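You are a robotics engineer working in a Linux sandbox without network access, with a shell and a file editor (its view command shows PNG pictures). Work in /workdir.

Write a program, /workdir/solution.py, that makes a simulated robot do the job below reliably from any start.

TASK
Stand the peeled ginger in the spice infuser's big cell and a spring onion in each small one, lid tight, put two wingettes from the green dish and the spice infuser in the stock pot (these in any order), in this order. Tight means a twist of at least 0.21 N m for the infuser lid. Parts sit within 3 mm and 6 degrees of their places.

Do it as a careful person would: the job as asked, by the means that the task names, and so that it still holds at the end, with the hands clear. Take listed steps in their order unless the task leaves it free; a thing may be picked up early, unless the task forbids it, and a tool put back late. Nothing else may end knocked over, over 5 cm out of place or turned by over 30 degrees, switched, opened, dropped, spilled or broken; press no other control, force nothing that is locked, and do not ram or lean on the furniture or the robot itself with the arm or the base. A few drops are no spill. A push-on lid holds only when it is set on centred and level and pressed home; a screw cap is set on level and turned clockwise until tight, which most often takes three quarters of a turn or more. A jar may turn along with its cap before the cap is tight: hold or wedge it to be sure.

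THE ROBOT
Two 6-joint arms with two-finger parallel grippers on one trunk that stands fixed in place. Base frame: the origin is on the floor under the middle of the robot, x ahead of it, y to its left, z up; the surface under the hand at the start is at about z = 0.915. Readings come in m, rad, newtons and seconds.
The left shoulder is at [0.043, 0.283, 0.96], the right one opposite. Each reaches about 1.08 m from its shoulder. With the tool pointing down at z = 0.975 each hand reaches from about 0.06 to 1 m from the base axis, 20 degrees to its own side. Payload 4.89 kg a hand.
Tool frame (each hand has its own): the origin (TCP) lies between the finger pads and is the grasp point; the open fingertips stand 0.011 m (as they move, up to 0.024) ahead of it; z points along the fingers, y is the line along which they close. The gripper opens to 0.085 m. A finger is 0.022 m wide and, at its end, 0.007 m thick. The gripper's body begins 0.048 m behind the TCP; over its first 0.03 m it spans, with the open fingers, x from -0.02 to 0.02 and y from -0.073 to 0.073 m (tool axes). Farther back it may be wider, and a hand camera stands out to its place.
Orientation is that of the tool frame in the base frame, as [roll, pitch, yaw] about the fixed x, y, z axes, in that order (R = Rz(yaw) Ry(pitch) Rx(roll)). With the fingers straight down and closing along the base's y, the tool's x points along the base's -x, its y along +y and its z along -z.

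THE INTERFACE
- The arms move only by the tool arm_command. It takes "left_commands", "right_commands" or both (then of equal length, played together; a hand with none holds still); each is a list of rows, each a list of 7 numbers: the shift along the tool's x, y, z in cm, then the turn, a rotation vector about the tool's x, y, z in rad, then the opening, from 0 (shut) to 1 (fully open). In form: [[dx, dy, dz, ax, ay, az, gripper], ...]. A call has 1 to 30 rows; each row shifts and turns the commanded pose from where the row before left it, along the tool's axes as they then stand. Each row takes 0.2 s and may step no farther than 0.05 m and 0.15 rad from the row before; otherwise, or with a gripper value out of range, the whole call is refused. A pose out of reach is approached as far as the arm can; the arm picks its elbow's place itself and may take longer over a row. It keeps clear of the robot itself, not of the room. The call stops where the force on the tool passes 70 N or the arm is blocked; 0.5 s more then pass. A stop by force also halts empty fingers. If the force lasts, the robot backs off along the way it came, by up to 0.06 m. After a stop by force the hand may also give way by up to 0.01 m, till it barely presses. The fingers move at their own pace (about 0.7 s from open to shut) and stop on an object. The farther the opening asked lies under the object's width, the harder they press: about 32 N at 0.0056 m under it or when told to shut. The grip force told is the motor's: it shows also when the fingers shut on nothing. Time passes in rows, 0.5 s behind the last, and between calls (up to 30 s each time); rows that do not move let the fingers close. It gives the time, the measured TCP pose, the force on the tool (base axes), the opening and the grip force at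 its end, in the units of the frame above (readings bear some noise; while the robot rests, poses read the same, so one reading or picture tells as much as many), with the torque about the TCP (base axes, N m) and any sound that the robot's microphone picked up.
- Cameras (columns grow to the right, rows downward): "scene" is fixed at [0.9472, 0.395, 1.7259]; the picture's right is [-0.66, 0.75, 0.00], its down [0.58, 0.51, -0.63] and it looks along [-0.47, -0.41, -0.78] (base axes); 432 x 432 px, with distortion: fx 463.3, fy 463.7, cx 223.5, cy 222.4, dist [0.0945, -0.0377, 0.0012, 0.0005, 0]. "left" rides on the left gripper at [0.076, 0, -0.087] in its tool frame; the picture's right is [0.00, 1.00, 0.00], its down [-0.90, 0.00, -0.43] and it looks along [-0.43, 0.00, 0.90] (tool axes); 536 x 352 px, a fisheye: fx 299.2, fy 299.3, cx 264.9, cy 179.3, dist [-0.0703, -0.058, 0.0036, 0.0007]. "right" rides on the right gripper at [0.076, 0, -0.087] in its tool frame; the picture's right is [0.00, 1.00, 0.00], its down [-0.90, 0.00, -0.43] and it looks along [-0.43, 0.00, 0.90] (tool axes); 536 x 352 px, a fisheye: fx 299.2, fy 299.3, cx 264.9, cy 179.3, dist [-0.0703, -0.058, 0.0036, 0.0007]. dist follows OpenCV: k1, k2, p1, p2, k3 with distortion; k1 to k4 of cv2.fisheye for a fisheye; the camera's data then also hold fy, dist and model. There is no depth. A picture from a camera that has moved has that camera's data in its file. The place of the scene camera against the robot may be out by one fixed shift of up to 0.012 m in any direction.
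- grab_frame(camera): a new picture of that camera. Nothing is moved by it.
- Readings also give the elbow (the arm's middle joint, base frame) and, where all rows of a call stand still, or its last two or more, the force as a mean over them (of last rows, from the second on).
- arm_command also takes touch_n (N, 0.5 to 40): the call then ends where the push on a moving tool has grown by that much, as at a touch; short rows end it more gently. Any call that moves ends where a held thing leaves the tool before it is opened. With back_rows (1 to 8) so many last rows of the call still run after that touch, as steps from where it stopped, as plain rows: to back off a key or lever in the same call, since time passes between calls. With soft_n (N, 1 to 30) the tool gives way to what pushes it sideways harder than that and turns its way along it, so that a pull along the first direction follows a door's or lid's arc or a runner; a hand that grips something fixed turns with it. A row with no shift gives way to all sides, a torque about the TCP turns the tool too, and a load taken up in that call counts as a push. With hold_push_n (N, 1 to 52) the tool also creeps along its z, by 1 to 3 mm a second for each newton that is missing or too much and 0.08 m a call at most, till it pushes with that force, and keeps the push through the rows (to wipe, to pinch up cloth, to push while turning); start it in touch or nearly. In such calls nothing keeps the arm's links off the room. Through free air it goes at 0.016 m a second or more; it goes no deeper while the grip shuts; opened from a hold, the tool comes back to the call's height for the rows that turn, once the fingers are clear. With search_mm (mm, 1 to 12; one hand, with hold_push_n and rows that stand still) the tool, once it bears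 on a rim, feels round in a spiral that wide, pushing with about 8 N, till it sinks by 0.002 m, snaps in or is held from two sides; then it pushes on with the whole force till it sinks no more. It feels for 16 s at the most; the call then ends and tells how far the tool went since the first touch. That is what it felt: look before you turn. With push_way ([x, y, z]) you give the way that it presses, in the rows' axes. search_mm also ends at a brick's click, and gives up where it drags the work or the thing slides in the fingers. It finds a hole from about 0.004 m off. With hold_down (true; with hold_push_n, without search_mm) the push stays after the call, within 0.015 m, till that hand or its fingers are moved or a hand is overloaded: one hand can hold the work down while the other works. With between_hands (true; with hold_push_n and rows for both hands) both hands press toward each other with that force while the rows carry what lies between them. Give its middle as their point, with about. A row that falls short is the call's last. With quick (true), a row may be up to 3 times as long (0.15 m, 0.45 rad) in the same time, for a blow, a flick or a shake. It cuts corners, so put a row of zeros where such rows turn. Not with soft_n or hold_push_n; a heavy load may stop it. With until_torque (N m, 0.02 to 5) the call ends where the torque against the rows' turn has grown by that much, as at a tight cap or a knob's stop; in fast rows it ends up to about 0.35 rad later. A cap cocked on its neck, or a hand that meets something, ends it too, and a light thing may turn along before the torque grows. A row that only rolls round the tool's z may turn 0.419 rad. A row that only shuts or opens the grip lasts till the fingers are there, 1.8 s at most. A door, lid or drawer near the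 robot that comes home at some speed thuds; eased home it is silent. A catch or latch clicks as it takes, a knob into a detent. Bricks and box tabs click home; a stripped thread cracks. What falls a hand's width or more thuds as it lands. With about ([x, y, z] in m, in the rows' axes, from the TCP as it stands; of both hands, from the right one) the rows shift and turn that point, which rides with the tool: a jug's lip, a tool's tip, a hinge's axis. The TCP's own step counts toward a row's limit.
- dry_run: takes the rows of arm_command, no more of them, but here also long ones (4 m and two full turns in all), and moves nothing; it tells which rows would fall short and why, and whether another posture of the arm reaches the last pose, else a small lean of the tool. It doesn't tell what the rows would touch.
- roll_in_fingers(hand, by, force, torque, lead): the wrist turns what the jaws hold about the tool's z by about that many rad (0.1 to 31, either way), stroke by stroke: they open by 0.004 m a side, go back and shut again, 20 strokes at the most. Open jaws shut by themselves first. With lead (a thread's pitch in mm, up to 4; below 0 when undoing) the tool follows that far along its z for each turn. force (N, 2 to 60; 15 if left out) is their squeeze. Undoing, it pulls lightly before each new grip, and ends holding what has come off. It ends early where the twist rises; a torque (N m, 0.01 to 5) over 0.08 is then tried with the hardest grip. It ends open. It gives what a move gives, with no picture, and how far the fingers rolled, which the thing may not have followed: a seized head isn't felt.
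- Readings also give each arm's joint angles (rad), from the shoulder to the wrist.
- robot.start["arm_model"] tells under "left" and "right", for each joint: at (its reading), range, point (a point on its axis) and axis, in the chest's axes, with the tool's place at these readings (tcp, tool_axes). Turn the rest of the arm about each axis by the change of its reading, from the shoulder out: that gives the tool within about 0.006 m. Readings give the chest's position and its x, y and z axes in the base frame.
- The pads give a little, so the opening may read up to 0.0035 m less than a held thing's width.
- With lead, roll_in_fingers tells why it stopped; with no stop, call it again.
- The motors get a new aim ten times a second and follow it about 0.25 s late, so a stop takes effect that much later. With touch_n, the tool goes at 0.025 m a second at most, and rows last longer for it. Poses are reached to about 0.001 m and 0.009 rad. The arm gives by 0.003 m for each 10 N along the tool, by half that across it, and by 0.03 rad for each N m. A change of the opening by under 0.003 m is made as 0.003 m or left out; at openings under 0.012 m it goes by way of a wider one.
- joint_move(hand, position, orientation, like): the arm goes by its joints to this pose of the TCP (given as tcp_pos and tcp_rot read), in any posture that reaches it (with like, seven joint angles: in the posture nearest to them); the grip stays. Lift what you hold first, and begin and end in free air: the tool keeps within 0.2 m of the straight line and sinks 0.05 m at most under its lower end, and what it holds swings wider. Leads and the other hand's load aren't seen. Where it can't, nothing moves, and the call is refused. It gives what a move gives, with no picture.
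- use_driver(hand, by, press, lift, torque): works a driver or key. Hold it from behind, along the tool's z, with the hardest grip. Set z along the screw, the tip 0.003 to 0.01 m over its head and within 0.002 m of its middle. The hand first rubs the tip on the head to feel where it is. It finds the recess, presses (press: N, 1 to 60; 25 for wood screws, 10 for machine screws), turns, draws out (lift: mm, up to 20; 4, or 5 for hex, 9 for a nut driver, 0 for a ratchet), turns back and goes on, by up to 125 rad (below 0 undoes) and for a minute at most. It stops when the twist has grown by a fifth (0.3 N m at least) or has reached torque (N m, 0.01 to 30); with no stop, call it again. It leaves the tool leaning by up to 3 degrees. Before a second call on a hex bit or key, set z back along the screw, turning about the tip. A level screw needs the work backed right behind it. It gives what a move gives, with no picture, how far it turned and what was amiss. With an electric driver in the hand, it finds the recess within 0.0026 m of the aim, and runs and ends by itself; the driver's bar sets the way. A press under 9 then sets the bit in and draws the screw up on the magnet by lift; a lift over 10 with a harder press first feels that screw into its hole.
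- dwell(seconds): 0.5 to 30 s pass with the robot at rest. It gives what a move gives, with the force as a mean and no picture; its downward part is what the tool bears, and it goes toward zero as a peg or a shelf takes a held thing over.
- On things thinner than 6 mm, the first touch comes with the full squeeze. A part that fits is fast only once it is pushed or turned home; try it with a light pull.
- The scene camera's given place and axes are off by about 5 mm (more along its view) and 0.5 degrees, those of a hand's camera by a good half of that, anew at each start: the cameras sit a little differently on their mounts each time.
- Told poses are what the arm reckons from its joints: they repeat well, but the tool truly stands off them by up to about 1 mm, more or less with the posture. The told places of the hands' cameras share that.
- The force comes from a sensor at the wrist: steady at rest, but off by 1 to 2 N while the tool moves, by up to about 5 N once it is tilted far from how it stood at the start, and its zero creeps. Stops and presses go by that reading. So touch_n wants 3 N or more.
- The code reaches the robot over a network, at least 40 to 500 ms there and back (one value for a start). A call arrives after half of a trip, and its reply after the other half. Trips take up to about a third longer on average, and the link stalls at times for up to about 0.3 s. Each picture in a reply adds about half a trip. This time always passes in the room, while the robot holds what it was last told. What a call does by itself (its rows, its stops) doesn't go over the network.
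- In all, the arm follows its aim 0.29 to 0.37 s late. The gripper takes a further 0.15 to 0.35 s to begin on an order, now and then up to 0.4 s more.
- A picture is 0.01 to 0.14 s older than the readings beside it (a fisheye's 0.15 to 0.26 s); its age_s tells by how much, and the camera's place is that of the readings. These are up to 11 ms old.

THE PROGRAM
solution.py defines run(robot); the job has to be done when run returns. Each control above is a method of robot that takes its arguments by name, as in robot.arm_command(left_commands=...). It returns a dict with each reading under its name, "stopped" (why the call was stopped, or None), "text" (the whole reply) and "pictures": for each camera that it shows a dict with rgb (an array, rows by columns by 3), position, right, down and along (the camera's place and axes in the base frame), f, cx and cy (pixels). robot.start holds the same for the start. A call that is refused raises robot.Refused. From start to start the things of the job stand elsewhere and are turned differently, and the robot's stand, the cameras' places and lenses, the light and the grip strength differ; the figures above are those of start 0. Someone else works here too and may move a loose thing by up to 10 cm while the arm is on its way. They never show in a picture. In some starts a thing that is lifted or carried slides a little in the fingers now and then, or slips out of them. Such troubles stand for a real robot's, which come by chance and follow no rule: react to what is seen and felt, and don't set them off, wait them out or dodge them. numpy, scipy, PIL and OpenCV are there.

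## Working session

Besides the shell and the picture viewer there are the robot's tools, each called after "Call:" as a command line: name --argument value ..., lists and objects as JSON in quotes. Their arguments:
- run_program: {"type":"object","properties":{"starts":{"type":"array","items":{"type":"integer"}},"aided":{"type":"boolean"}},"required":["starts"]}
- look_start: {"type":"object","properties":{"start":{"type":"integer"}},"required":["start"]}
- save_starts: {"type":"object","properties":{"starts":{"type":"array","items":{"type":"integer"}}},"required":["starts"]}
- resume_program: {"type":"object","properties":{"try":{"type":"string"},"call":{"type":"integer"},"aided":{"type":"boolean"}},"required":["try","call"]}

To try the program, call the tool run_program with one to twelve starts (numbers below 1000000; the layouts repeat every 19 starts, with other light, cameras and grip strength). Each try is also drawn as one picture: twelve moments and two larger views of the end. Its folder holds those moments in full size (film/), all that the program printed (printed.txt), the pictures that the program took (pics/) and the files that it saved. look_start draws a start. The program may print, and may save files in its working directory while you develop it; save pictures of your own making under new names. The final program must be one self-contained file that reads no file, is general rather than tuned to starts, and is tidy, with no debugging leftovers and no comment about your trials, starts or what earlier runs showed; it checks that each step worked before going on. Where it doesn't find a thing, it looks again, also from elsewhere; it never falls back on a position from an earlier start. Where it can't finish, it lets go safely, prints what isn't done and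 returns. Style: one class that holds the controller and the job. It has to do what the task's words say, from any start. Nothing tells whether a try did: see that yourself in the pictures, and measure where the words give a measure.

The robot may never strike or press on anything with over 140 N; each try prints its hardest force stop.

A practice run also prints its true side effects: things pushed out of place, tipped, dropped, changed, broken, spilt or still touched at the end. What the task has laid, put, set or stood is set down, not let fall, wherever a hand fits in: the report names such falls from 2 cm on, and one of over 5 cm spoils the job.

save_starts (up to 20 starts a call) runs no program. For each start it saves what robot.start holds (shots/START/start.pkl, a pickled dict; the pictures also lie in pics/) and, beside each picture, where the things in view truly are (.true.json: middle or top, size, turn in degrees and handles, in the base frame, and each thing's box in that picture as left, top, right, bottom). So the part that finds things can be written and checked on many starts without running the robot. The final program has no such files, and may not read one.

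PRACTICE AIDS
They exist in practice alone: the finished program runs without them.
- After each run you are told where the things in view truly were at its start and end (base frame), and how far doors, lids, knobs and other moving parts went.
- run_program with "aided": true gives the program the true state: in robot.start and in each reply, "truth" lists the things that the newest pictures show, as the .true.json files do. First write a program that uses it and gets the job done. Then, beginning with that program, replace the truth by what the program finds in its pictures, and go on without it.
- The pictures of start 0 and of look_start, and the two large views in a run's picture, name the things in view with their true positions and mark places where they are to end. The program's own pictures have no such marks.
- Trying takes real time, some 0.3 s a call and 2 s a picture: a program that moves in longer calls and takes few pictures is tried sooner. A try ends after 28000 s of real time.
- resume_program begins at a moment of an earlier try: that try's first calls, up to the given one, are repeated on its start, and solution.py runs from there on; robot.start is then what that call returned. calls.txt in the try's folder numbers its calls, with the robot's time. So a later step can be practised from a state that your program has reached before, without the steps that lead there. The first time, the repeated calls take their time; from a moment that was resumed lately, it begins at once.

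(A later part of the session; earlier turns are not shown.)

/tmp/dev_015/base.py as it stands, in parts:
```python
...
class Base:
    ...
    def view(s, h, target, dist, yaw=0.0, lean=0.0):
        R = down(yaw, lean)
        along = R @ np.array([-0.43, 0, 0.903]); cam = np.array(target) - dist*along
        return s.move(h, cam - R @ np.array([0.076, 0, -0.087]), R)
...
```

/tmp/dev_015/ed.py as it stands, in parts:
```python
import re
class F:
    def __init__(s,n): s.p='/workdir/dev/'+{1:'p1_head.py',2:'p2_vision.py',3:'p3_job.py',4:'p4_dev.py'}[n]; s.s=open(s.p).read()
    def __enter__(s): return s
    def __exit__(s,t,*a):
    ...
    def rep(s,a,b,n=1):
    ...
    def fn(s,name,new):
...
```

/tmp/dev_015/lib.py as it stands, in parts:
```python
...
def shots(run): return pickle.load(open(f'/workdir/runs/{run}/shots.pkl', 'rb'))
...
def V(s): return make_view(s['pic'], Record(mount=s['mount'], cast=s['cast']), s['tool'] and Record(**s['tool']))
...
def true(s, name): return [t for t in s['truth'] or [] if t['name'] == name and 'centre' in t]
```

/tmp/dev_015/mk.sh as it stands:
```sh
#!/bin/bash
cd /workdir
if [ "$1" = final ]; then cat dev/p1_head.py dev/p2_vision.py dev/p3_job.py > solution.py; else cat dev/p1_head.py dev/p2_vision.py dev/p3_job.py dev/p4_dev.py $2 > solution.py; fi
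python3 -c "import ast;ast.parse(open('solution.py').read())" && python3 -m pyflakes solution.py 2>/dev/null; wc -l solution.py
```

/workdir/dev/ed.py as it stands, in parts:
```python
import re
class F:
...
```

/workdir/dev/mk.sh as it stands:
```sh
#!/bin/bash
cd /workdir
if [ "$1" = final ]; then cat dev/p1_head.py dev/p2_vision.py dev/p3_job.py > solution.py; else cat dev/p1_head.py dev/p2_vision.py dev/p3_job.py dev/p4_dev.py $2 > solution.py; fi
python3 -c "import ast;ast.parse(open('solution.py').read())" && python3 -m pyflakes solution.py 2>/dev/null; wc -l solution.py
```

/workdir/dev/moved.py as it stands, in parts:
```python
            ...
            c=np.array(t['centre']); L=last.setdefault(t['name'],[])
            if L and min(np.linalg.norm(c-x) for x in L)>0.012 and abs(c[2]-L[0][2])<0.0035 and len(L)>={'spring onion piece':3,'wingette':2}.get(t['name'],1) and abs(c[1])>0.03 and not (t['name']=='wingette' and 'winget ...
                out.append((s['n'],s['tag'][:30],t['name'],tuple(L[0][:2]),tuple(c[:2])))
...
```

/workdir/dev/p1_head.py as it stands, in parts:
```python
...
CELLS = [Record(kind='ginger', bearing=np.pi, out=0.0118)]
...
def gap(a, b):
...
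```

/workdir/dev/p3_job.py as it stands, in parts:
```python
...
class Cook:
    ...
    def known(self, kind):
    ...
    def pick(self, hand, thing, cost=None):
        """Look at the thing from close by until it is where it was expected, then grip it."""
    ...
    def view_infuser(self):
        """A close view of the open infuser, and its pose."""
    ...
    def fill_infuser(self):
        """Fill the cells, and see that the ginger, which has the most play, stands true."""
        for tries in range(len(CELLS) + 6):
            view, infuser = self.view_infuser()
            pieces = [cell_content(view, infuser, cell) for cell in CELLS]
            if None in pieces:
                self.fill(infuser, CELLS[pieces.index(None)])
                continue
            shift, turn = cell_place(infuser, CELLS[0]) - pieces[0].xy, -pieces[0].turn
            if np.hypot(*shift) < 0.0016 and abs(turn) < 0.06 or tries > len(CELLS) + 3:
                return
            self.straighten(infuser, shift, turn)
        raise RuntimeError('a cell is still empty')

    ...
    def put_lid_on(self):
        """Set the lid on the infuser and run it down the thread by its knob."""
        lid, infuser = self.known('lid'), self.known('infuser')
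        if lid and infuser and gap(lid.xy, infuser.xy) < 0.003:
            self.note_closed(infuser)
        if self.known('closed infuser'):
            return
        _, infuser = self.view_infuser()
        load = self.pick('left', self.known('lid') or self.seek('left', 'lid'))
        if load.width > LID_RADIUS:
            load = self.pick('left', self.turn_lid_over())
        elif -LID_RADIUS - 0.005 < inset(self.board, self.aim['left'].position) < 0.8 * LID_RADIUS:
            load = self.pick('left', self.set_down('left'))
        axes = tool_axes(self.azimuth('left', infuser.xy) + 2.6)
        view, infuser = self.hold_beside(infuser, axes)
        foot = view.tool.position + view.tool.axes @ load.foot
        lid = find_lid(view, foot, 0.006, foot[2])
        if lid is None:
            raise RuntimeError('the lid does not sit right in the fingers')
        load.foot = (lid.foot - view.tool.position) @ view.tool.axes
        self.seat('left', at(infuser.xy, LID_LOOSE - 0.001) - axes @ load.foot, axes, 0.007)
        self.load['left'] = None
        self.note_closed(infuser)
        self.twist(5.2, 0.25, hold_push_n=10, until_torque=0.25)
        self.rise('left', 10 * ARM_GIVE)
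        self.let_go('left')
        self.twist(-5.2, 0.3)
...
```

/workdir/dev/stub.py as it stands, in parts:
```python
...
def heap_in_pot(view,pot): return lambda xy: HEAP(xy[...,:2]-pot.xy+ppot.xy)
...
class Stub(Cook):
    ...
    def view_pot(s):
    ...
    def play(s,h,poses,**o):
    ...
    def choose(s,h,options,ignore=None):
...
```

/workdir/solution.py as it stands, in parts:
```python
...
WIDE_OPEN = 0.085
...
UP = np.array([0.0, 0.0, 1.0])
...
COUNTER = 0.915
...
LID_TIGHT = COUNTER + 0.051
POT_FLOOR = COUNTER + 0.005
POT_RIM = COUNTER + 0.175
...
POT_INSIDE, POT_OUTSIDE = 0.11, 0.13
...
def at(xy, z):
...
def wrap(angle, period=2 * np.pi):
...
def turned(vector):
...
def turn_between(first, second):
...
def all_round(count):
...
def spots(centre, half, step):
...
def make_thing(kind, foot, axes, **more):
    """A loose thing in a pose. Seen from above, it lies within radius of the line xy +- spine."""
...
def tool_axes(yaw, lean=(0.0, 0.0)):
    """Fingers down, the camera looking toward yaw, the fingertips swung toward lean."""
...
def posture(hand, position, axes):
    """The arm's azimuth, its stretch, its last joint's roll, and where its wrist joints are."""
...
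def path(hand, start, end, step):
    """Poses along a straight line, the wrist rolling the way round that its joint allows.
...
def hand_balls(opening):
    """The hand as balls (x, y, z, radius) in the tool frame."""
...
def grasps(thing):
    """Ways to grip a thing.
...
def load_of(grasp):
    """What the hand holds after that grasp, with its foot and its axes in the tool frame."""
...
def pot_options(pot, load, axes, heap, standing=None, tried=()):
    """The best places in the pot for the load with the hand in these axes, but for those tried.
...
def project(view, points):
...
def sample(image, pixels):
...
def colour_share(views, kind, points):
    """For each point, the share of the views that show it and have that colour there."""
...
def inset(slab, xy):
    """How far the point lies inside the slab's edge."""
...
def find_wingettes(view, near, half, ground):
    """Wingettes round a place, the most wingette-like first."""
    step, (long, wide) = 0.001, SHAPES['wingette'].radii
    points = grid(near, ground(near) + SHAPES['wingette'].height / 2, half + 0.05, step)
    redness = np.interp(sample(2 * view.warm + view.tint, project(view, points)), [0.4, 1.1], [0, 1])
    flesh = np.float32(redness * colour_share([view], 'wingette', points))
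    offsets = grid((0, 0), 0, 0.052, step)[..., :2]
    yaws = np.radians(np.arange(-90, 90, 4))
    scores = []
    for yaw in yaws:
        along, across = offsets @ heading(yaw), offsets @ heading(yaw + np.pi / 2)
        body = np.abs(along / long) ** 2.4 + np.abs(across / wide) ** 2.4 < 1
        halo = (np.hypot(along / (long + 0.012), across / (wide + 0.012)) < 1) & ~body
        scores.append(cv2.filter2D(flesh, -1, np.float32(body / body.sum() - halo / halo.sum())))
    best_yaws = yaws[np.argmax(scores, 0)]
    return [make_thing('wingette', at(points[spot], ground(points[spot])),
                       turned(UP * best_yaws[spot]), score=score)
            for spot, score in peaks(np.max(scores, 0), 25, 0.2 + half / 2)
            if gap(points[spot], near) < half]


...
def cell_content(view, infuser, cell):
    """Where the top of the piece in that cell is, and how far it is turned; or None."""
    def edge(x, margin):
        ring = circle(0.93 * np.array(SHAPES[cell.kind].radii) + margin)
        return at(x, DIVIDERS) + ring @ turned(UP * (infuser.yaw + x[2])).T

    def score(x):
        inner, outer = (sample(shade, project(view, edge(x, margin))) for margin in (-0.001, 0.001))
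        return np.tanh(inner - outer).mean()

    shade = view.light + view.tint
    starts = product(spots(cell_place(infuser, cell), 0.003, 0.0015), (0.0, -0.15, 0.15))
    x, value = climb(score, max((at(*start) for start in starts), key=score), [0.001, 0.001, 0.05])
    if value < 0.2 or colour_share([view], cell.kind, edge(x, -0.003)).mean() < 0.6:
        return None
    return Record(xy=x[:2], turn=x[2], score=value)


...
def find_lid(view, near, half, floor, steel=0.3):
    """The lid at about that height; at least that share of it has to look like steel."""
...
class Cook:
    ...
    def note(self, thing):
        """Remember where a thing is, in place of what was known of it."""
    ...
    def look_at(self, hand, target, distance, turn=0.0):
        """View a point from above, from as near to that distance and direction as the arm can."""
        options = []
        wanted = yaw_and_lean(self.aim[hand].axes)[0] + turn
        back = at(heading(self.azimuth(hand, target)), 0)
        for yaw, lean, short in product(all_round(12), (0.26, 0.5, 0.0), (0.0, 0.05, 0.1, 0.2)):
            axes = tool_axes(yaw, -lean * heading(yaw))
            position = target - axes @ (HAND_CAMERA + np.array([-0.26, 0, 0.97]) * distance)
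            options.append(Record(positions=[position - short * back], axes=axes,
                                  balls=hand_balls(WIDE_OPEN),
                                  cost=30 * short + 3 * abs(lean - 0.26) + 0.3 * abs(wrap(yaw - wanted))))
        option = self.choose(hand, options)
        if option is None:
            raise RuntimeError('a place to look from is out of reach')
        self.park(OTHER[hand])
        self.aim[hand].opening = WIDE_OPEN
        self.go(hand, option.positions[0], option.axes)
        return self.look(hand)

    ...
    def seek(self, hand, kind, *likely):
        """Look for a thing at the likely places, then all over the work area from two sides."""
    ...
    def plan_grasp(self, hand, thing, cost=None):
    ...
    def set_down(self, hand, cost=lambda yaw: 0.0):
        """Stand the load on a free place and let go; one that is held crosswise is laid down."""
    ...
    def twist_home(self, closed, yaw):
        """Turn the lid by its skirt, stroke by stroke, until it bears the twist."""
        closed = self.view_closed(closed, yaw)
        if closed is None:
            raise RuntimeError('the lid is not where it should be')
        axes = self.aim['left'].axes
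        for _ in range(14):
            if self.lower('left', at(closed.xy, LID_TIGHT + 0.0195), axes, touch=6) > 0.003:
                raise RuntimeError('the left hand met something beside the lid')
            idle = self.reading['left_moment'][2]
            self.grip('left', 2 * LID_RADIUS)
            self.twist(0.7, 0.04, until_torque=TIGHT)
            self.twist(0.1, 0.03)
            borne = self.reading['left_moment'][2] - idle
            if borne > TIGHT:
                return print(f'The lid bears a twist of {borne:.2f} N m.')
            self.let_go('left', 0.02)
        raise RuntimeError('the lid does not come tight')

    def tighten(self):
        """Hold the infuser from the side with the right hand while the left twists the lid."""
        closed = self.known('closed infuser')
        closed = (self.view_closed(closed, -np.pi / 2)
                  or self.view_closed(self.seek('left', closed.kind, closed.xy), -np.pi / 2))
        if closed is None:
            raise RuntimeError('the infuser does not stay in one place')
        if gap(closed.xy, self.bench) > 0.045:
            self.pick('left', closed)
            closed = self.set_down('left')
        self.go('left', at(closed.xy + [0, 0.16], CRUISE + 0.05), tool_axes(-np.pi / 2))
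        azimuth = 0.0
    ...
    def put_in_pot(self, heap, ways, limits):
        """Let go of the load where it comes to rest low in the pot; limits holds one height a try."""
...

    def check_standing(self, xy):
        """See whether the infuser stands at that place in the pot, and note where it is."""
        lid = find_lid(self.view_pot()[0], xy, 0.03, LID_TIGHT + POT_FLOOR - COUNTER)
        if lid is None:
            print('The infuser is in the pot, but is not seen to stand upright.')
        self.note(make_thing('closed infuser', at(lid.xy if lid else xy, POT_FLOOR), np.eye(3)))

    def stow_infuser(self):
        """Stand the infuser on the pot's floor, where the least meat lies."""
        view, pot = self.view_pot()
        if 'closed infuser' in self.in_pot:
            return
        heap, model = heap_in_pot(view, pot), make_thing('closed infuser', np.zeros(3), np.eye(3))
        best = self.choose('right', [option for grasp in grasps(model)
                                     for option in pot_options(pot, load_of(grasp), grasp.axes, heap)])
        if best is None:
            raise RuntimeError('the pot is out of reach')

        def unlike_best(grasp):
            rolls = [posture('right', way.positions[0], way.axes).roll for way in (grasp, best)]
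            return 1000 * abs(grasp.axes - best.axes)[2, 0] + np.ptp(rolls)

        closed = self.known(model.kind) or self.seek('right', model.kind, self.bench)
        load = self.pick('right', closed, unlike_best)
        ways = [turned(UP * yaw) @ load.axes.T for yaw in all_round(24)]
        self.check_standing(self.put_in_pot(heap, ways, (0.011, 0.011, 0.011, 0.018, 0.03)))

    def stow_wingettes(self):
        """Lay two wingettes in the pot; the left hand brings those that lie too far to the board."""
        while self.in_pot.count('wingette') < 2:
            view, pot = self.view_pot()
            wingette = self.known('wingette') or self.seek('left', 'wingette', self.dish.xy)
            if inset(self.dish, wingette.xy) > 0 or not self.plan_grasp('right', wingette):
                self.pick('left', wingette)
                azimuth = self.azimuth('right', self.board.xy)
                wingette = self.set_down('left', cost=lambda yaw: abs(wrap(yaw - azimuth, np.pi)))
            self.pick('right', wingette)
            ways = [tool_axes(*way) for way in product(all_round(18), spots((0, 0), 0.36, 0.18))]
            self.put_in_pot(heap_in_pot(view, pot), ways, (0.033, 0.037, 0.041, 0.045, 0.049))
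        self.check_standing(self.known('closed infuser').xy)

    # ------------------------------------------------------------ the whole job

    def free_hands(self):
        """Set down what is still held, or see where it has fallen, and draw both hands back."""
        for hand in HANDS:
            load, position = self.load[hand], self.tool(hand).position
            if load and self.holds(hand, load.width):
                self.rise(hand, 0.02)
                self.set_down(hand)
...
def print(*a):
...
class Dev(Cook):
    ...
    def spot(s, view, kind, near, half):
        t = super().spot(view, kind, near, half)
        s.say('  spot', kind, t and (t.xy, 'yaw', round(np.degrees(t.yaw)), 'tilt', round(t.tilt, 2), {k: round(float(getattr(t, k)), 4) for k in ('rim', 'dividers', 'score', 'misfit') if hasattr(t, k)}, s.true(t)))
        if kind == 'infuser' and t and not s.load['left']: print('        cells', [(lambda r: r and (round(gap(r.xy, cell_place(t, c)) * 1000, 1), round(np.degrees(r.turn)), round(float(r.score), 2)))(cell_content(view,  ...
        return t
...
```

View /tmp/s.png

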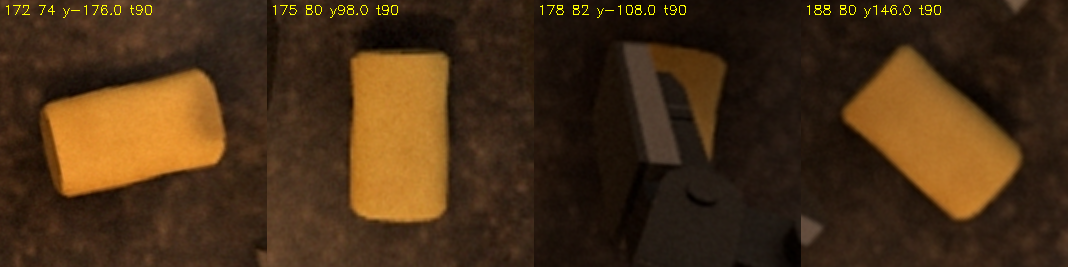

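```bash
cd /workdir && python3 - <<'E'
exec(open('dev/ed.py').read())
with F(3) as f:
    f.rep('''tries > len(CELLS) + 3:
                return
''','''tries > len(CELLS) + 3:
                return infuser
''')
    f.rep('''        _, infuser = self.view_infuser()
        load = self.pick('left', self.known('lid')''','''        infuser = self.fill_infuser()
        load = self.pick('left', self.known('lid')''')
    f.rep('''        if lid is None:
            raise RuntimeError('the lid does not sit right''','''        if lid is None or gap(lid.xy, foot) > 0.0028:
            raise RuntimeError('the lid does not sit right''')
E
sed -i "s/and abs(c\[1\])>0.03 and/and c[1]>-0.075 and abs(c[1])>0.03 and/" dev/moved.py; python3 dev/moved.py 016 018 021 029 031 | cut -c1-260 | head -30; awk 'length>100{print FILENAME": "FNR": "$0}' dev/p[123]*.py
```

```text
018_start96 [(115, 'pick/put_lid_on', 'infuser lid', (0.559, 0.148), (0.574, 0.096))]
031_start152 [(127, 'pick/put_lid_on', 'infuser lid', (0.56, 0.228), (0.589, 0.138))]
031_start162 [(119, 'pick/put_lid_on', 'infuser lid', (0.599, 0.291), (0.576, 0.237))]
dev/p2_vision.py: 252:     """Where the foot of a held piece truly is in the tool frame, by its edge against the counter."""
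dev/p2_vision.py: 268:     redness = np.interp(sample(2 * view.warm + view.tint, project(view, points)), [0.4, 1.1], [0, 1])
dev/p2_vision.py: 379:     return make_thing('infuser', at((centre + x[:2]) / 2, COUNTER), axes, rim=rim, dividers=dividers)
dev/p2_vision.py: 456:     return Record(kind='pot', xy=xy, spine=np.zeros(2), radius=POT_OUTSIDE, top=POT_RIM, score=score)
dev/p3_job.py: 32:             rows = [[*((end - start) @ axes * 100).tolist(), *turn_between(axes, new).tolist(), grip]
dev/p3_job.py: 150:                                   cost=30 * short + 3 * abs(lean - 0.26) + 0.3 * abs(wrap(yaw - wanted))))
dev/p3_job.py: 519:         return self.play('left', [(aim.position, aim.axes @ turned(UP * a)) for a in angles], **options)
dev/p3_job.py: 653:         """Let go of the load where it comes to rest low in the pot; limits holds one height a try."""
dev/p3_job.py: 691:                                      for option in pot_options(pot, load_of(grasp), grasp.axes, heap)])
dev/p3_job.py: 705:         """Lay two wingettes in the pot; the left hand brings those that lie too far to the board."""
```

```bash
cd /workdir && python3 - <<'E'
exec(open('dev/ed.py').read())
with F(2) as f:
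    f.rep('"""Where the foot of a held piece truly is in the tool frame, by its edge against the counter."""',
          '"""Where the foot of a held piece is in the tool frame, by its edge against the counter."""')
    f.rep('''    redness = np.interp(sample(2 * view.warm + view.tint, project(view, points)), [0.4, 1.1], [0, 1])
    flesh = np.float32(redness * colour_share([view], 'wingette', points))
''','''    redness = sample(2 * view.warm + view.tint, project(view, points))
    flesh = np.float32(np.interp(redness, [0.4, 1.1], [0, 1])
                       * colour_share([view], 'wingette', points))
''')
    f.rep('''turned(UP * best_yaws[spot]), score=score)
            for spot, score in peaks''','''turned(UP * best_yaws[spot]))
            for spot, _ in peaks''')
    f.rep('''    return make_thing('infuser', at((centre + x[:2]) / 2, COUNTER), axes, rim=rim, dividers=dividers)
''','''    foot = at((centre + x[:2]) / 2, COUNTER)
    return make_thing('infuser', foot, axes, rim=rim, dividers=dividers)
''')
    f.rep("radius=POT_OUTSIDE, top=POT_RIM, score=score)","radius=POT_OUTSIDE, top=POT_RIM)")
    f.rep("Record(xy=x[:2], turn=x[2], score=value)","Record(xy=x[:2], turn=x[2])")
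with F(3) as f:
    f.rep('''            rows = [[*((end - start) @ axes * 100).tolist(), *turn_between(axes, new).tolist(), grip]
''','''            rows = [np.r_[(end - start) @ axes * 100, turn_between(axes, new), grip].tolist()
''')
    f.rep('''            options.append(Record(positions=[position - short * back], axes=axes,
                                  balls=hand_balls(WIDE_OPEN),
                                  cost=30 * short + 3 * abs(lean - 0.26) + 0.3 * abs(wrap(yaw - wanted))))
''','''            cost = 30 * short + 3 * abs(lean - 0.26) + 0.3 * abs(wrap(yaw - wanted))
            options.append(Record(positions=[position - short * back], axes=axes,
                                  balls=hand_balls(WIDE_OPEN), cost=cost))
''')
    f.rep('''        return self.play('left', [(aim.position, aim.axes @ turned(UP * a)) for a in angles], **options)
''','''        poses = [(aim.position, aim.axes @ turned(UP * angle)) for angle in angles]
        self.play('left', poses, **options)
''')
    f.rep('"""Let go of the load where it comes to rest low in the pot; limits holds one height a try."""',
          '"""Let go of the load where it rests low in the pot; each try has its limit of height."""')
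    f.rep('"""Lay two wingettes in the pot; the left hand brings those that lie too far to the board."""',
          '"""Lay two wingettes in the pot; the left hand passes them on by way of the board."""')
    f.rep('''                return print(f'The lid bears a twist of {borne:.2f} N m.')
''','''                print(f'The lid bears a twist of {borne:.2f} N m.')
                return
''')
with F(4) as f:
    f.rep(", round(float(r.score), 2))", ")")
E
bash dev/mk.sh final; awk 'length>100' solution.py; python3 dev/stub.py 3 | tail -3; grep -n "things.sort" -B4 -A3 solution.py
```

```text
1582 solution.py
                                     for option in pot_options(pot, load_of(grasp), grasp.axes, heap)])
   set_down left None (array([0.513, 0.176]), 0.79, array([0., 0.]), 'cost', 2.5) 0.0s
   put_in_pot right None (array([0.011, 0.   ]), -0.35, array([-0.18, -0.  ]), 'cost', 3.66) 0.0s
The infuser is in the pot, but is not seen to stand upright.
1132-        settled = False
1133-        for _ in range(6):
1134-            grasp = self.plan_grasp(hand, thing, cost)
1135-            if grasp is None:
1136:                self.things.sort(key=lambda other: other is thing)
1137-                raise RuntimeError(f'the {hand} hand cannot get at the {thing.kind}')
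1138-            position, lookout = grasp.positions
1139-            self.aim[hand].opening = grasp.opening
```

```bash
cd /workdir && python3 - <<'E'
exec(open('dev/ed.py').read())
with F(3) as f:
    i=f.s.index("    def check_standing(self, xy):"); j=f.s.index("    # ------------------------------------------------------------ the whole job")
    f.s=f.s[:i]+'''    def stow_infuser(self):
        """Stand the infuser on the pot's floor, where the least meat lies."""
        if 'closed infuser' in self.in_pot:
            return
        view, pot = self.view_pot()
        heap, model = heap_in_pot(view, pot), make_thing('closed infuser', np.zeros(3), np.eye(3))
        options = [pot_options(pot, load_of(grasp), grasp.axes, heap) for grasp in grasps(model)]
        best = self.choose('right', list(chain(*options)))
        if best is None:
            raise RuntimeError('the pot is out of reach')

        def unlike_best(grasp):
            rolls = [posture('right', way.positions[0], way.axes).roll for way in (grasp, best)]
            return 1000 * abs(grasp.axes - best.axes)[2, 0] + np.ptp(rolls)

        closed = self.known(model.kind) or self.seek('right', model.kind, self.bench)
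        load = self.pick('right', closed, unlike_best)
        ways = [turned(UP * yaw) @ load.axes.T for yaw in all_round(24)]
        xy = self.put_in_pot(heap, ways, (0.011, 0.011, 0.011, 0.018, 0.03))
        self.note(make_thing(model.kind, at(xy, POT_FLOOR), np.eye(3)))

    def check_pot(self):
        """See whether and where the infuser stands in the pot. Returns the heap of meat."""
        view, pot = self.view_pot()
        lid = find_lid(view, pot.xy, 0.09, LID_TIGHT + POT_FLOOR - COUNTER)
        if lid:
            self.note(make_thing('closed infuser', at(lid.xy, POT_FLOOR), np.eye(3)))
        else:
            print('The infuser is in the pot, but is not seen to stand upright.')
        return heap_in_pot(view, pot)

    def stow_wingettes(self):
        """Lay two wingettes in the pot; the left hand passes them on by way of the board."""
        heap = self.check_pot()
        while self.in_pot.count('wingette') < 2:
            wingette = self.known('wingette') or self.seek('left', 'wingette', self.dish.xy)
            if inset(self.dish, wingette.xy) > 0 or not self.plan_grasp('right', wingette):
                self.pick('left', wingette)
                azimuth = self.azimuth('right', self.board.xy)
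                wingette = self.set_down('left', cost=lambda yaw: abs(wrap(yaw - azimuth, np.pi)))
            self.pick('right', wingette)
            ways = [tool_axes(*way) for way in product(all_round(18), spots((0, 0), 0.36, 0.18))]
            self.put_in_pot(heap, ways, (0.033, 0.037, 0.041, 0.045, 0.049))
            heap = self.check_pot()

'''+f.s[j:]
    f.rep('''        closed = self.known('closed infuser')
        closed = (self''','''        closed = self.known('closed infuser') or self.seek('left', 'closed infuser', self.bench)
        closed = (self''')
E
cat > /tmp/t.py <<'E'
exec(open('/workdir/dev/lib.py').read())
out=[]
for d in sorted(glob.glob('runs/029*')+glob.glob('runs/03[12]*')):
    for s in shots(os.path.basename(d)):
        T=true(s,'infuser lid'); P=true(s,'stock pot')
        if s['tag'].startswith('view_pot') and T and P and gap(T[0]['centre'],P[0]['centre'])<0.1:
            l=find_lid(V(s),np.array(P[0]['centre'][:2]),0.09,LID_TIGHT+POT_FLOOR-COUNTER)
            e=l and round(gap(l.xy,T[0]['centre'])*1000,1)
            out.append(e if l and e<4 else (d[-3:],s['n'],e))
print(out)
E
python3 /tmp/t.py; bash dev/mk.sh final; awk 'length>100' solution.py; python3 dev/stub.py 3 | tail -3
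```

```text
[0.4, 2.1, 2.2, 2.1, 2.1, 2.8, 1.0, 1.0, 0.7, 1.6, 1.8, 1.5, 1.6, 1.6, 1.5, 0.5, 1.1, 1.3, 2.0, 2.1, 1.9, 1.7, 1.6, 1.3, 1.4, 1.0, 1.3, 0.3, 0.5, 0.6, 1.3, 1.2, 0.9, 1.2, 0.9, 1.0, 0.9, 0.5, 1.0, 2.2, 2.0, 2.1, 0.4, 0.8, 0.3, 1.1, 1.9, 1.9, 0.6, 0.4, 0.8, 1.1, 1.1, 1.2, 0.1, 0.1, 0.7, 0.9, 0.8, 1.2, 1.6, 1.8, 1.7, 1.5, 1.5, 1.3, 0.9, 0.9, 0.7, 0.9, 0.9, 0.8, 1.5, 1.3, 0.8, 1.2, 0.8, 1.1, 0.5, 0.9, 1.1, 1.0, 1.3, 1.3, 0.4, 0.7, 0.7, 1.4, 1.0, 0.4, 1.0, 0.7, 0.7, 0.5, 1.3, 0.5, 0.9, 0.6, 0.8, 1.2, 1.2, 1.3, 1.6, 0.9, 2.5, 2.5, 1.1, 2.1, 1.1, 0.7, 0.8, 1.0, 1.4, 0.6, 0.4, 1.0, 0.9, 1.4, 1.3, 1.3, 1.3, 2.0, 2.4, 1.9, 1.8, 1.2, 3.4, 3.4, 2.8, 2.2, 2.1]
1586 solution.py
   set_down left None (array([0.513, 0.176]), 0.79, array([0., 0.]), 'cost', 2.5) 0.0s
   put_in_pot right None (array([0.011, 0.   ]), -0.35, array([-0.18, -0.  ]), 'cost', 3.66) 0.0s
The infuser is in the pot, but is not seen to stand upright.
```

Call:
run_program --starts '[200,201,202,203,204,205,206,207,208,209,210,211]'

```text
start 200: the program ran to its end; ended at 646 s after 275 calls; force stops 0; side effects: none; picture: runs/033_start200/film.png
truly, at the start (base frame, m): spice infuser middle [0.601, 0.028, 0.945], turned 167.0 degrees; peeled ginger piece middle [0.637, 0.208, 0.947], turned 1.0 degrees; spring onion piece middle [0.559, 0.209, 0.947], turned -89.0 degrees; spring onion piece middle [0.56, 0.159, 0.947], turned -89.0 degrees; spring onion piece middle [0.624, 0.156, 0.947], turned -89.0 degrees; infuser lid middle [0.599, 0.291, 0.937], turned -22.0 degrees; wingette middle [0.794, 0.263, 0.931], turned -88.0 degrees; wingette middle [0.73, 0.265, 0.931], turned -96.0 degrees; stock pot middle [0.73, -0.167, 1.003], turned -90.0 degrees; small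 white board middle [0.597, 0.227, 0.919], turned -89.0 degrees; chicken wing middle [0.789, -0.161, 0.936]; trivet middle [0.67, 0.44, 0.924], turned -90.0 degrees
truly, at the end (base frame, m): infuser lid middle [0.658, -0.15, 0.985], turned -134.0 degrees; wingette middle [0.726, -0.147, 0.946], turned -145.0 degrees; chicken wing middle [0.628, -0.532, 0.937]; small white board middle [0.597, 0.227, 0.919], turned -89.0 degrees; trivet middle [0.67, 0.44, 0.924], turned -90.0 degrees; chicken wing middle [0.686, -0.428, 0.938]; foam meat tray middle [0.673, -0.481, 0.938], turned -97.0 degrees; soaked meat pad middle [0.672, -0.483, 0.922], its own corners [[0.616, -0.341, 0.921], [0.579, -0.597, 0.921], [0.719, -0.62, 0.928], [0.758, -0.368, 0.925]], 100% lying open; top pantry drawers pan drawer middle [0.497, -0.38, 0.782], slid to 0.0 (shut 0.0, open 0.475); chicken wing middle [0.705, -0.537, 0.938]; chicken wing middle [0.742, -0.444, 0.943]
truly, parts that move: left rear knob turns from 180 (shut) to 0 (open) degrees: 180 at the start, 180 to 180 on the way, 180 at the end; top pantry drawers pan drawer slides from 0 (shut) to 475 (open) mm: 0 at the start, 0 to 0 on the way, 0 at the end
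Trouble: stopped in row 11 (left hand): the held thing left the tool; the commanded pose is now the measured one.
The lid bears a twist of 0.39 N m.
Done.

start 201: the program ran to its end; ended at 716 s after 280 calls; force stops 0; side effects: none; picture: runs/033_start201/film.png
truly, at the start (base frame, m): spice infuser middle [0.697, 0.106, 0.945], turned -54.0 degrees; peeled ginger piece middle [0.8, 0.255, 0.947], turned 0.0 degrees; spring onion piece middle [0.722, 0.257, 0.947], turned -90.0 degrees; spring onion piece middle [0.722, 0.207, 0.947], turned -90.0 degrees; spring onion piece middle [0.786, 0.203, 0.947], turned -90.0 degrees; infuser lid middle [0.706, 0.329, 0.937], turned -36.0 degrees; wingette middle [0.883, 0.315, 0.931], turned -92.0 degrees; stock pot top [0.88, -0.117, 0.92], turned -90.0 degrees; wingette middle [0.947, 0.317, 0.931], turned -84.0 degrees; small white board middle [0.76, 0.275, 0.919], turned -90.0 degrees; trivet middle [0.82, 0.49, 0.924], turned -90.0 degrees
truly, at the end (base frame, m): infuser lid middle [0.878, -0.11, 0.985], turned -67.0 degrees; wingette middle [0.863, -0.168, 0.957], turned 41.0 degrees; stock pot top [0.88, -0.117, 0.92], turned -90.0 degrees; wingette middle [0.937, -0.102, 0.958], turned 167.0 degrees
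truly, parts that move: top pantry drawers pan drawer slides from 0 (shut) to 475 (open) mm: 0 at the start, 0 to 0 on the way, 0 at the end
Trouble: stopped in row 16 (left hand): the held thing left the tool; the commanded pose is now the measured one.
The lid bears a twist of 0.38 N m.
Done.

start 202: the program ran to its end; ended at 641 s after 233 calls; force stops 0; side effects: none; picture: runs/033_start202/film.png
truly, at the start (base frame, m): spice infuser middle [0.63, 0.045, 0.945], turned 166.0 degrees; peeled ginger piece middle [0.8, 0.155, 0.947], turned 0.0 degrees; spring onion piece middle [0.722, 0.157, 0.947], turned -90.0 degrees; spring onion piece middle [0.722, 0.107, 0.947], turned -90.0 degrees; spring onion piece middle [0.786, 0.103, 0.947], turned -90.0 degrees; infuser lid middle [0.76, 0.228, 0.937], turned -90.0 degrees; wingette middle [0.948, 0.214, 0.931], turned -87.0 degrees; stock pot top [0.876, -0.205, 0.92], turned -90.0 degrees; wingette middle [0.884, 0.214, 0.931], turned -95.0 degrees
truly, at the end (base frame, m): infuser lid middle [0.935, -0.148, 0.985], turned 174.0 degrees; wingette middle [0.856, -0.212, 0.951], turned 95.0 degrees
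truly, parts that move: left rear knob turns from 180 (shut) to 0 (open) degrees: 180 at the start, 180 to 180 on the way, 180 at the end; left front knob turns from 180 (shut) to 0 (open) degrees: 180 at the start, 180 to 180 on the way, 180 at the end
The lid bears a twist of 0.37 N m.
Done.

start 203: the program ran to its end; ended at 579 s after 246 calls; force stops 0; side effects: none; picture: runs/033_start203/film.png
truly, at the start (base frame, m): spice infuser middle [0.835, -0.042, 0.945], turned 12.0 degrees; peeled ginger piece middle [0.734, 0.104, 0.947], turned -2.0 degrees; spring onion piece middle [0.657, 0.109, 0.947], turned -92.0 degrees; spring onion piece middle [0.655, 0.059, 0.947], turned -92.0 degrees; spring onion piece middle [0.719, 0.053, 0.947], turned -92.0 degrees; infuser lid middle [0.666, 0.199, 0.937], turned 99.0 degrees; wingette middle [0.823, 0.164, 0.931], turned -95.0 degrees; wingette middle [0.887, 0.163, 0.931], turned -87.0 degrees; small white board middle [0.695, 0.125, 0.919], turned -92.0 degrees
truly, at the end (base frame, m): infuser lid middle [0.875, -0.199, 0.985], turned -37.0 degrees; wingette middle [0.805, -0.268, 0.946], turned 97.0 degrees
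truly, parts that move: left rear knob turns from 180 (shut) to 0 (open) degrees: 180 at the start, 180 to 180 on the way, 180 at the end; left front knob turns from 180 (shut) to 0 (open) degrees: 180 at the start, 180 to 180 on the way, 180 at the end
The lid bears a twist of 0.34 N m.
Done.

start 204: the program ran to its end; ended at 609 s after 244 calls; force stops 0; side effects: none; picture: runs/033_start204/film.png
truly, at the start (base frame, m): spice infuser middle [0.784, 0.013, 0.945], turned 163.0 degrees; peeled ginger piece middle [0.676, 0.099, 0.947], turned 7.0 degrees; spring onion piece middle [0.599, 0.092, 0.947], turned -83.0 degrees; spring onion piece middle [0.605, 0.042, 0.947], turned -83.0 degrees; spring onion piece middle [0.669, 0.046, 0.947], turned -83.0 degrees; infuser lid middle [0.623, 0.196, 0.937], turned -84.0 degrees; wingette middle [0.794, 0.165, 0.931], turned -93.0 degrees; wingette middle [0.858, 0.166, 0.931], turned -85.0 degrees; small white board middle [0.634, 0.114, 0.919], turned -83.0 degrees; trivet middle [0.72, 0.34, 0.924], turned -90.0 degrees; green dish middle [0.826, 0.166, 0.921], turned -89.0 degrees
truly, at the end (base frame, m): wingette middle [0.798, -0.262, 0.953], turned -160.0 degrees; top left drawers drawer middle [0.548, 0.465, 0.784], slid to 0.0 (shut 0.0, open 0.475); top pantry drawers pan drawer middle [0.547, -0.48, 0.782], slid to 0.0 (shut 0.0, open 0.475); trivet middle [0.72, 0.34, 0.924], turned -90.0 degrees
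truly, parts that move: top pantry drawers pan drawer slides from 0 (shut) to 475 (open) mm: 0 at the start, 0 to 0 on the way, 0 at the end; top left drawers drawer slides from 0 (shut) to 475 (open) mm: 0 at the start, 0 to 0 on the way, 0 at the end; left rear knob turns from 180 (shut) to 0 (open) degrees: 180 at the start, 180 to 180 on the way, 180 at the end; left front knob turns from 180 (shut) to 0 (open) degrees: 180 at the start, 180 to 180 on the way, 180 at the end
The lid bears a twist of 0.36 N m.
Done.

start 205: the program ran to its end; ended at 544 s after 239 calls; force stops 0; side effects: none; picture: runs/033_start205/film.png
truly, at the start (base frame, m): spice infuser middle [0.526, 0.03, 0.945], turned -27.0 degrees; peeled ginger piece middle [0.6, 0.155, 0.947], turned 0.0 degrees; spring onion piece middle [0.522, 0.157, 0.947], turned -90.0 degrees; spring onion piece middle [0.522, 0.107, 0.947], turned -90.0 degrees; spring onion piece middle [0.586, 0.103, 0.947], turned -90.0 degrees; infuser lid middle [0.501, 0.243, 0.936], turned 72.0 degrees; wingette middle [0.678, 0.218, 0.931], turned -94.0 degrees; wingette middle [0.742, 0.218, 0.931], turned -86.0 degrees; trivet middle [0.62, 0.39, 0.924], turned -90.0 degrees; small white board middle [0.56, 0.175, 0.919], turned -90.0 degrees; green dish middle [0.71, 0.218, 0.921], turned -90.0 degrees; salt canister lid middle [0.789, 0.077, 1.06], turned -28.0 degrees; ginger root middle [0.82, 0.37, 0.929], turned -70.0 degrees; red salt canister middle [0.789, 0.077, 0.989], turned -28.0 degrees; oyster sauce cap middle [0.94, 0.31, 1.101], turned -90.0 degrees; chicken broth cap middle [0.94, 0.44, 1.131], turned -90.0 degrees
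truly, at the end (base frame, m): infuser lid middle [0.607, -0.202, 0.985], turned -53.0 degrees; wingette middle [0.685, -0.201, 0.948], turned -172.0 degrees; trivet middle [0.62, 0.39, 0.924], turned -90.0 degrees; chicken wing middle [0.578, -0.582, 0.937]; chicken wing middle [0.636, -0.478, 0.938]; foam meat tray middle [0.623, -0.531, 0.938], turned -97.0 degrees; soaked meat pad middle [0.622, -0.533, 0.922], its own corners [[0.566, -0.391, 0.921], [0.529, -0.647, 0.921], [0.669, -0.67, 0.928], [0.708, -0.418, 0.925]], 100% lying open; small white board middle [0.56, 0.175, 0.919], turned -90.0 degrees; top pantry drawers pan drawer middle [0.447, -0.43, 0.782], slid to 0.0 (shut 0.0, open 0.475); chicken wing middle [0.692, -0.494, 0.943]; stock pot middle [0.68, -0.217, 1.003], turned -90.0 degrees; chicken wing middle [0.655, -0.587, 0.938]; pot holder middle [0.623, 0.618, 0.918], its own corners [[0.534, 0.711, 0.919], [0.529, 0.534, 0.918], [0.706, 0.527, 0.919], [0.712, 0.704, 0.918]], 100% lying open
truly, parts that move: top pantry drawers pan drawer slides from 0 (shut) to 475 (open) mm: 0 at the start, 0 to 0 on the way, 0 at the end; left front knob turns from 180 (shut) to 0 (open) degrees: 180 at the start, 180 to 180 on the way, 180 at the end; left rear knob turns from 180 (shut) to 0 (open) degrees: 180 at the start, 180 to 180 on the way, 180 at the end
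The lid bears a twist of 0.37 N m.
Done.

start 206: the program ran to its end; ended at 587 s after 238 calls; force stops 0; side effects: none; picture: runs/033_start206/film.png
truly, at the start (base frame, m): spice infuser middle [0.607, 0.064, 0.945], turned 111.0 degrees; peeled ginger piece middle [0.8, 0.105, 0.947], turned 0.0 degrees; spring onion piece middle [0.722, 0.107, 0.947], turned -90.0 degrees; spring onion piece middle [0.722, 0.057, 0.947], turned -90.0 degrees; spring onion piece middle [0.786, 0.053, 0.947], turned -90.0 degrees; infuser lid middle [0.76, 0.178, 0.937], turned -90.0 degrees; wingette middle [0.942, 0.168, 0.931], turned -86.0 degrees; stock pot top [0.88, -0.267, 0.92], turned -90.0 degrees; wingette middle [0.878, 0.168, 0.931], turned -94.0 degrees; small white board middle [0.76, 0.125, 0.919], turned -90.0 degrees; trivet middle [0.82, 0.34, 0.924], turned -90.0 degrees
truly, at the end (base frame, m): wingette middle [0.877, -0.27, 0.953], turned 80.0 degrees
truly, parts that move: left rear knob turns from 180 (shut) to 0 (open) degrees: 180 at the start, 180 to 180 on the way, 180 at the end; left front knob turns from 180 (shut) to 0 (open) degrees: 180 at the start, 180 to 180 on the way, 180 at the end
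The lid bears a twist of 0.35 N m.
Done.

start 207: the program ran to its end; ended at 555 s after 242 calls; force stops 0; side effects: none; picture: runs/033_start207/film.png
truly, at the start (base frame, m): spice infuser middle [0.682, 0.032, 0.945], turned -18.0 degrees; peeled ginger piece middle [0.684, 0.197, 0.947], turned -4.0 degrees; spring onion piece middle [0.606, 0.204, 0.947], turned -94.0 degrees; spring onion piece middle [0.603, 0.154, 0.947], turned -94.0 degrees; spring onion piece middle [0.667, 0.146, 0.947], turned -94.0 degrees; infuser lid middle [0.609, 0.279, 0.937], turned -15.0 degrees; wingette middle [0.842, 0.268, 0.931], turned -86.0 degrees; wingette middle [0.778, 0.268, 0.931], turned -94.0 degrees; chicken wing middle [0.733, -0.204, 0.94]; stock pot middle [0.78, -0.167, 1.003], turned -90.0 degrees; small white board middle [0.646, 0.219, 0.919], turned -94.0 degrees
truly, at the end (base frame, m): infuser lid middle [0.707, -0.152, 0.985], turned -123.0 degrees; wingette middle [0.777, -0.146, 0.944], turned -141.0 degrees; chicken wing middle [0.678, -0.532, 0.937]; small white board middle [0.646, 0.219, 0.919], turned -94.0 degrees; top pantry drawers pan drawer middle [0.547, -0.38, 0.782], slid to 0.0 (shut 0.0, open 0.475); trivet middle [0.72, 0.44, 0.924], turned -90.0 degrees; foam meat tray middle [0.723, -0.481, 0.938], turned -97.0 degrees; chicken wing middle [0.736, -0.428, 0.938]; soaked meat pad middle [0.722, -0.483, 0.922], its own corners [[0.666, -0.341, 0.921], [0.629, -0.597, 0.921], [0.769, -0.62, 0.928], [0.808, -0.368, 0.925]], 100% lying open
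truly, parts that move: top pantry drawers pan drawer slides from 0 (shut) to 475 (open) mm: 0 at the start, 0 to 0 on the way, 0 at the end; left rear knob turns from 180 (shut) to 0 (open) degrees: 180 at the start, 180 to 180 on the way, 180 at the end; left front knob turns from 180 (shut) to 0 (open) degrees: 180 at the start, 180 to 180 on the way, 180 at the end
The lid bears a twist of 0.37 N m.
Done.

start 208: the program ran to its end; ended at 683 s after 241 calls; force stops 0; side effects: none; picture: runs/033_start208/film.png
truly, at the start (base frame, m): spice infuser middle [0.596, 0.068, 0.945], turned 152.0 degrees; peeled ginger piece middle [0.7, 0.205, 0.947], turned 0.0 degrees; spring onion piece middle [0.622, 0.207, 0.947], turned -90.0 degrees; spring onion piece middle [0.622, 0.157, 0.947], turned -90.0 degrees; spring onion piece middle [0.686, 0.153, 0.947], turned -90.0 degrees; infuser lid middle [0.66, 0.278, 0.937], turned -90.0 degrees; wingette middle [0.796, 0.266, 0.931], turned -91.0 degrees; wingette middle [0.86, 0.269, 0.931], turned -83.0 degrees; small white board middle [0.66, 0.225, 0.919], turned -90.0 degrees; trivet middle [0.72, 0.44, 0.924], turned -90.0 degrees
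truly, at the end (base frame, m): infuser lid middle [0.709, -0.148, 0.985], turned 163.0 degrees; wingette middle [0.797, -0.15, 0.945], turned 163.0 degrees; chicken wing middle [0.678, -0.532, 0.937]; top pantry drawers pan drawer middle [0.547, -0.38, 0.782], slid to 0.0 (shut 0.0, open 0.475); small white board middle [0.66, 0.225, 0.919], turned -90.0 degrees; trivet middle [0.72, 0.44, 0.924], turned -90.0 degrees; foam meat tray middle [0.723, -0.481, 0.938], turned -97.0 degrees; chicken wing middle [0.736, -0.428, 0.938]; soaked meat pad middle [0.722, -0.483, 0.922], its own corners [[0.666, -0.341, 0.921], [0.629, -0.597, 0.921], [0.769, -0.62, 0.928], [0.808, -0.368, 0.925]], 100% lying open
truly, parts that move: top pantry drawers pan drawer slides from 0 (shut) to 475 (open) mm: 0 at the start, 0 to 0 on the way, 0 at the end; left front knob turns from 180 (shut) to 0 (open) degrees: 180 at the start, 180 to 180 on the way, 180 at the end; left rear knob turns from 180 (shut) to 0 (open) degrees: 180 at the start, 180 to 180 on the way, 180 at the end
The lid bears a twist of 0.37 N m.
Done.

start 209: the program ran to its end; ended at 608 s after 240 calls; force stops 0; side effects: none; picture: runs/033_start209/film.png
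truly, at the start (base frame, m): spice infuser middle [0.407, 0.123, 0.945], turned -98.0 degrees; peeled ginger piece middle [0.6, 0.155, 0.947], turned 0.0 degrees; spring onion piece middle [0.522, 0.157, 0.947], turned -90.0 degrees; spring onion piece middle [0.522, 0.107, 0.947], turned -90.0 degrees; spring onion piece middle [0.586, 0.103, 0.947], turned -90.0 degrees; infuser lid middle [0.56, 0.228, 0.937], turned -90.0 degrees; wingette middle [0.742, 0.218, 0.931], turned -86.0 degrees; wingette middle [0.678, 0.218, 0.931], turned -94.0 degrees; trivet middle [0.62, 0.39, 0.924], turned -90.0 degrees; small white board middle [0.56, 0.175, 0.919], turned -90.0 degrees; stock pot middle [0.68, -0.217, 1.003], turned -90.0 degrees; chicken wing middle [0.633, -0.254, 0.94]; green dish middle [0.71, 0.218, 0.921], turned -90.0 degrees; ginger root middle [0.82, 0.37, 0.929], turned -70.0 degrees; pot holder middle [0.623, 0.618, 0.918], its own corners [[0.534, 0.711, 0.919], [0.529, 0.534, 0.918], [0.706, 0.527, 0.919], [0.712, 0.704, 0.918]], 100% lying open; salt canister lid middle [0.789, 0.077, 1.06], turned -28.0 degrees
truly, at the end (base frame, m): wingette middle [0.685, -0.189, 0.94], turned -144.0 degrees; trivet middle [0.62, 0.39, 0.924], turned -90.0 degrees; chicken wing middle [0.578, -0.582, 0.937]; chicken wing middle [0.636, -0.478, 0.938]; foam meat tray middle [0.623, -0.531, 0.938], turned -97.0 degrees; soaked meat pad middle [0.622, -0.533, 0.922], its own corners [[0.566, -0.391, 0.921], [0.529, -0.647, 0.921], [0.669, -0.67, 0.928], [0.708, -0.418, 0.925]], 100% lying open; chicken wing middle [0.635, -0.259, 0.94]; small white board middle [0.56, 0.175, 0.919], turned -90.0 degrees; top pantry drawers pan drawer middle [0.447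, -0.43, 0.782], slid to 0.0 (shut 0.0, open 0.475); chicken wing middle [0.692, -0.494, 0.943]; stock pot middle [0.68, -0.217, 1.003], turned -90.0 degrees; chicken wing middle [0.655, -0.586, 0.938]; pot holder middle [0.623, 0.618, 0.918], its own corners [[0.534, 0.711, 0.919], [0.529, 0.534, 0.918], [0.706, 0.527, 0.919], [0.712, 0.704, 0.918]], 100% lying open
truly, parts that move: left front knob turns from 180 (shut) to 0 (open) degrees: 180 at the start, 180 to 180 on the way, 180 at the end; left rear knob turns from 180 (shut) to 0 (open) degrees: 180 at the start, 180 to 180 on the way, 180 at the end; top pantry drawers pan drawer slides from 0 (shut) to 475 (open) mm: 0 at the start, 0 to 0 on the way, 0 at the end
The lid bears a twist of 0.36 N m.
Done.

start 210: the program ran to its end; ended at 595 s after 246 calls; force stops 0; side effects: none; picture: runs/033_start210/film.png
truly, at the start (base frame, m): spice infuser middle [0.64, -0.098, 0.945], turned 24.0 degrees; peeled ginger piece middle [0.623, 0.054, 0.947], turned -6.0 degrees; spring onion piece middle [0.545, 0.064, 0.947], turned -96.0 degrees; spring onion piece middle [0.54, 0.015, 0.947], turned -96.0 degrees; spring onion piece middle [0.603, 0.004, 0.947], turned -96.0 degrees; infuser lid middle [0.559, 0.148, 0.937], turned -11.0 degrees; wingette middle [0.724, 0.115, 0.931], turned -94.0 degrees; wingette middle [0.788, 0.116, 0.931], turned -86.0 degrees; small white board middle [0.585, 0.078, 0.919], turned -96.0 degrees; trivet middle [0.67, 0.29, 0.924], turned -90.0 degrees; stock pot middle [0.73, -0.317, 1.003], turned -90.0 degrees; chicken wing middle [0.683, -0.354, 0.94]
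truly, at the end (base frame, m): wingette middle [0.731, -0.319, 0.948], turned 79.0 degrees; top left drawers drawer middle [0.498, 0.415, 0.784], slid to 0.0 (shut 0.0, open 0.475); trivet middle [0.67, 0.29, 0.924], turned -90.0 degrees; pot holder middle [0.673, 0.518, 0.918], its own corners [[0.584, 0.611, 0.919], [0.579, 0.434, 0.918], [0.756, 0.427, 0.919], [0.762, 0.604, 0.918]], 100% lying open; stock pot middle [0.73, -0.317, 1.003], turned -90.0 degrees; top pantry drawers pan drawer middle [0.497, -0.53, 0.782], slid to 0.0 (shut 0.0, open 0.475); chicken wing middle [0.686, -0.578, 0.938]; chicken wing middle [0.628, -0.682, 0.937]
truly, parts that move: top pantry drawers pan drawer slides from 0 (shut) to 475 (open) mm: 0 at the start, 0 to 0 on the way, 0 at the end; top left drawers drawer slides from 0 (shut) to 475 (open) mm: 0 at the start, 0 to 0 on the way, 0 at the end; timer start button slides from 0 (shut) to 4 (open) mm: -0 at the start, -0 to -0 on the way, -0 at the end; left rear knob turns from 180 (shut) to 0 (open) degrees: 180 at the start, 180 to 180 on the way, 180 at the end; left front knob turns from 180 (shut) to 0 (open) degrees: 180 at the start, 180 to 180 on the way, 180 at the end
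The lid bears a twist of 0.38 N m.
Done.

start 211: the program ran to its end; ended at 588 s after 243 calls; force stops 0; side effects: none; picture: runs/033_start211/film.png
truly, at the start (base frame, m): spice infuser middle [0.668, 0.026, 0.945], turned 166.0 degrees; peeled ginger piece middle [0.593, 0.09, 0.947], turned -1.0 degrees; spring onion piece middle [0.515, 0.093, 0.947], turned -91.0 degrees; spring onion piece middle [0.514, 0.043, 0.947], turned -91.0 degrees; spring onion piece middle [0.578, 0.038, 0.947], turned -91.0 degrees; infuser lid middle [0.539, 0.147, 0.937], turned 91.0 degrees; wingette middle [0.678, 0.168, 0.931], turned -94.0 degrees; wingette middle [0.742, 0.168, 0.931], turned -86.0 degrees; stock pot middle [0.68, -0.267, 1.003], turned -90.0 degrees; chicken wing middle [0.633, -0.304, 0.94]; small white board middle [0.553, 0.11, 0.919], turned -91.0 degrees; salt canister lid middle [0.789, 0.027, 1.06], turned -28.0 degrees; trivet middle [0.62, 0.34, 0.924], turned -90.0 degrees; red salt canister middle [0.789, 0.027, 0.989], turned -28.0 degrees
truly, at the end (base frame, m): infuser lid middle [0.608, -0.249, 0.985], turned -38.0 degrees; wingette middle [0.69, -0.249, 0.948], turned -175.0 degrees; trivet middle [0.62, 0.34, 0.924], turned -90.0 degrees; chicken wing middle [0.634, -0.306, 0.94]; chicken wing middle [0.636, -0.528, 0.938]; chicken wing middle [0.578, -0.632, 0.937]; stock pot middle [0.68, -0.267, 1.003], turned -90.0 degrees; foam meat tray middle [0.623, -0.581, 0.938], turned -97.0 degrees; pot holder middle [0.623, 0.568, 0.918], its own corners [[0.534, 0.661, 0.919], [0.529, 0.484, 0.918], [0.706, 0.477, 0.919], [0.712, 0.654, 0.918]], 100% lying open; top pantry drawers pan drawer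 middle [0.447, -0.48, 0.782], slid to 0.0 (shut 0.0, open 0.475); soaked meat pad middle [0.622, -0.583, 0.922], its own corners [[0.566, -0.441, 0.921], [0.529, -0.697, 0.921], [0.669, -0.72, 0.928], [0.708, -0.468, 0.925]], 100% lying open; chicken wing middle [0.692, -0.544, 0.943]; small white board middle [0.553, 0.11, 0.919], turned -91.0 degrees; chicken wing middle [0.655, -0.636, 0.938]
truly, parts that move: left rear knob turns from 180 (shut) to 0 (open) degrees: 180 at the start, 180 to 180 on the way, 180 at the end; left front knob turns from 180 (shut) to 0 (open) degrees: 180 at the start, 180 to 180 on the way, 180 at the end; top pantry drawers pan drawer slides from 0 (shut) to 475 (open) mm: 0 at the start, 0 to 0 on the way, 0 at the end
The lid bears a twist of 0.38 N m.
Done.
```

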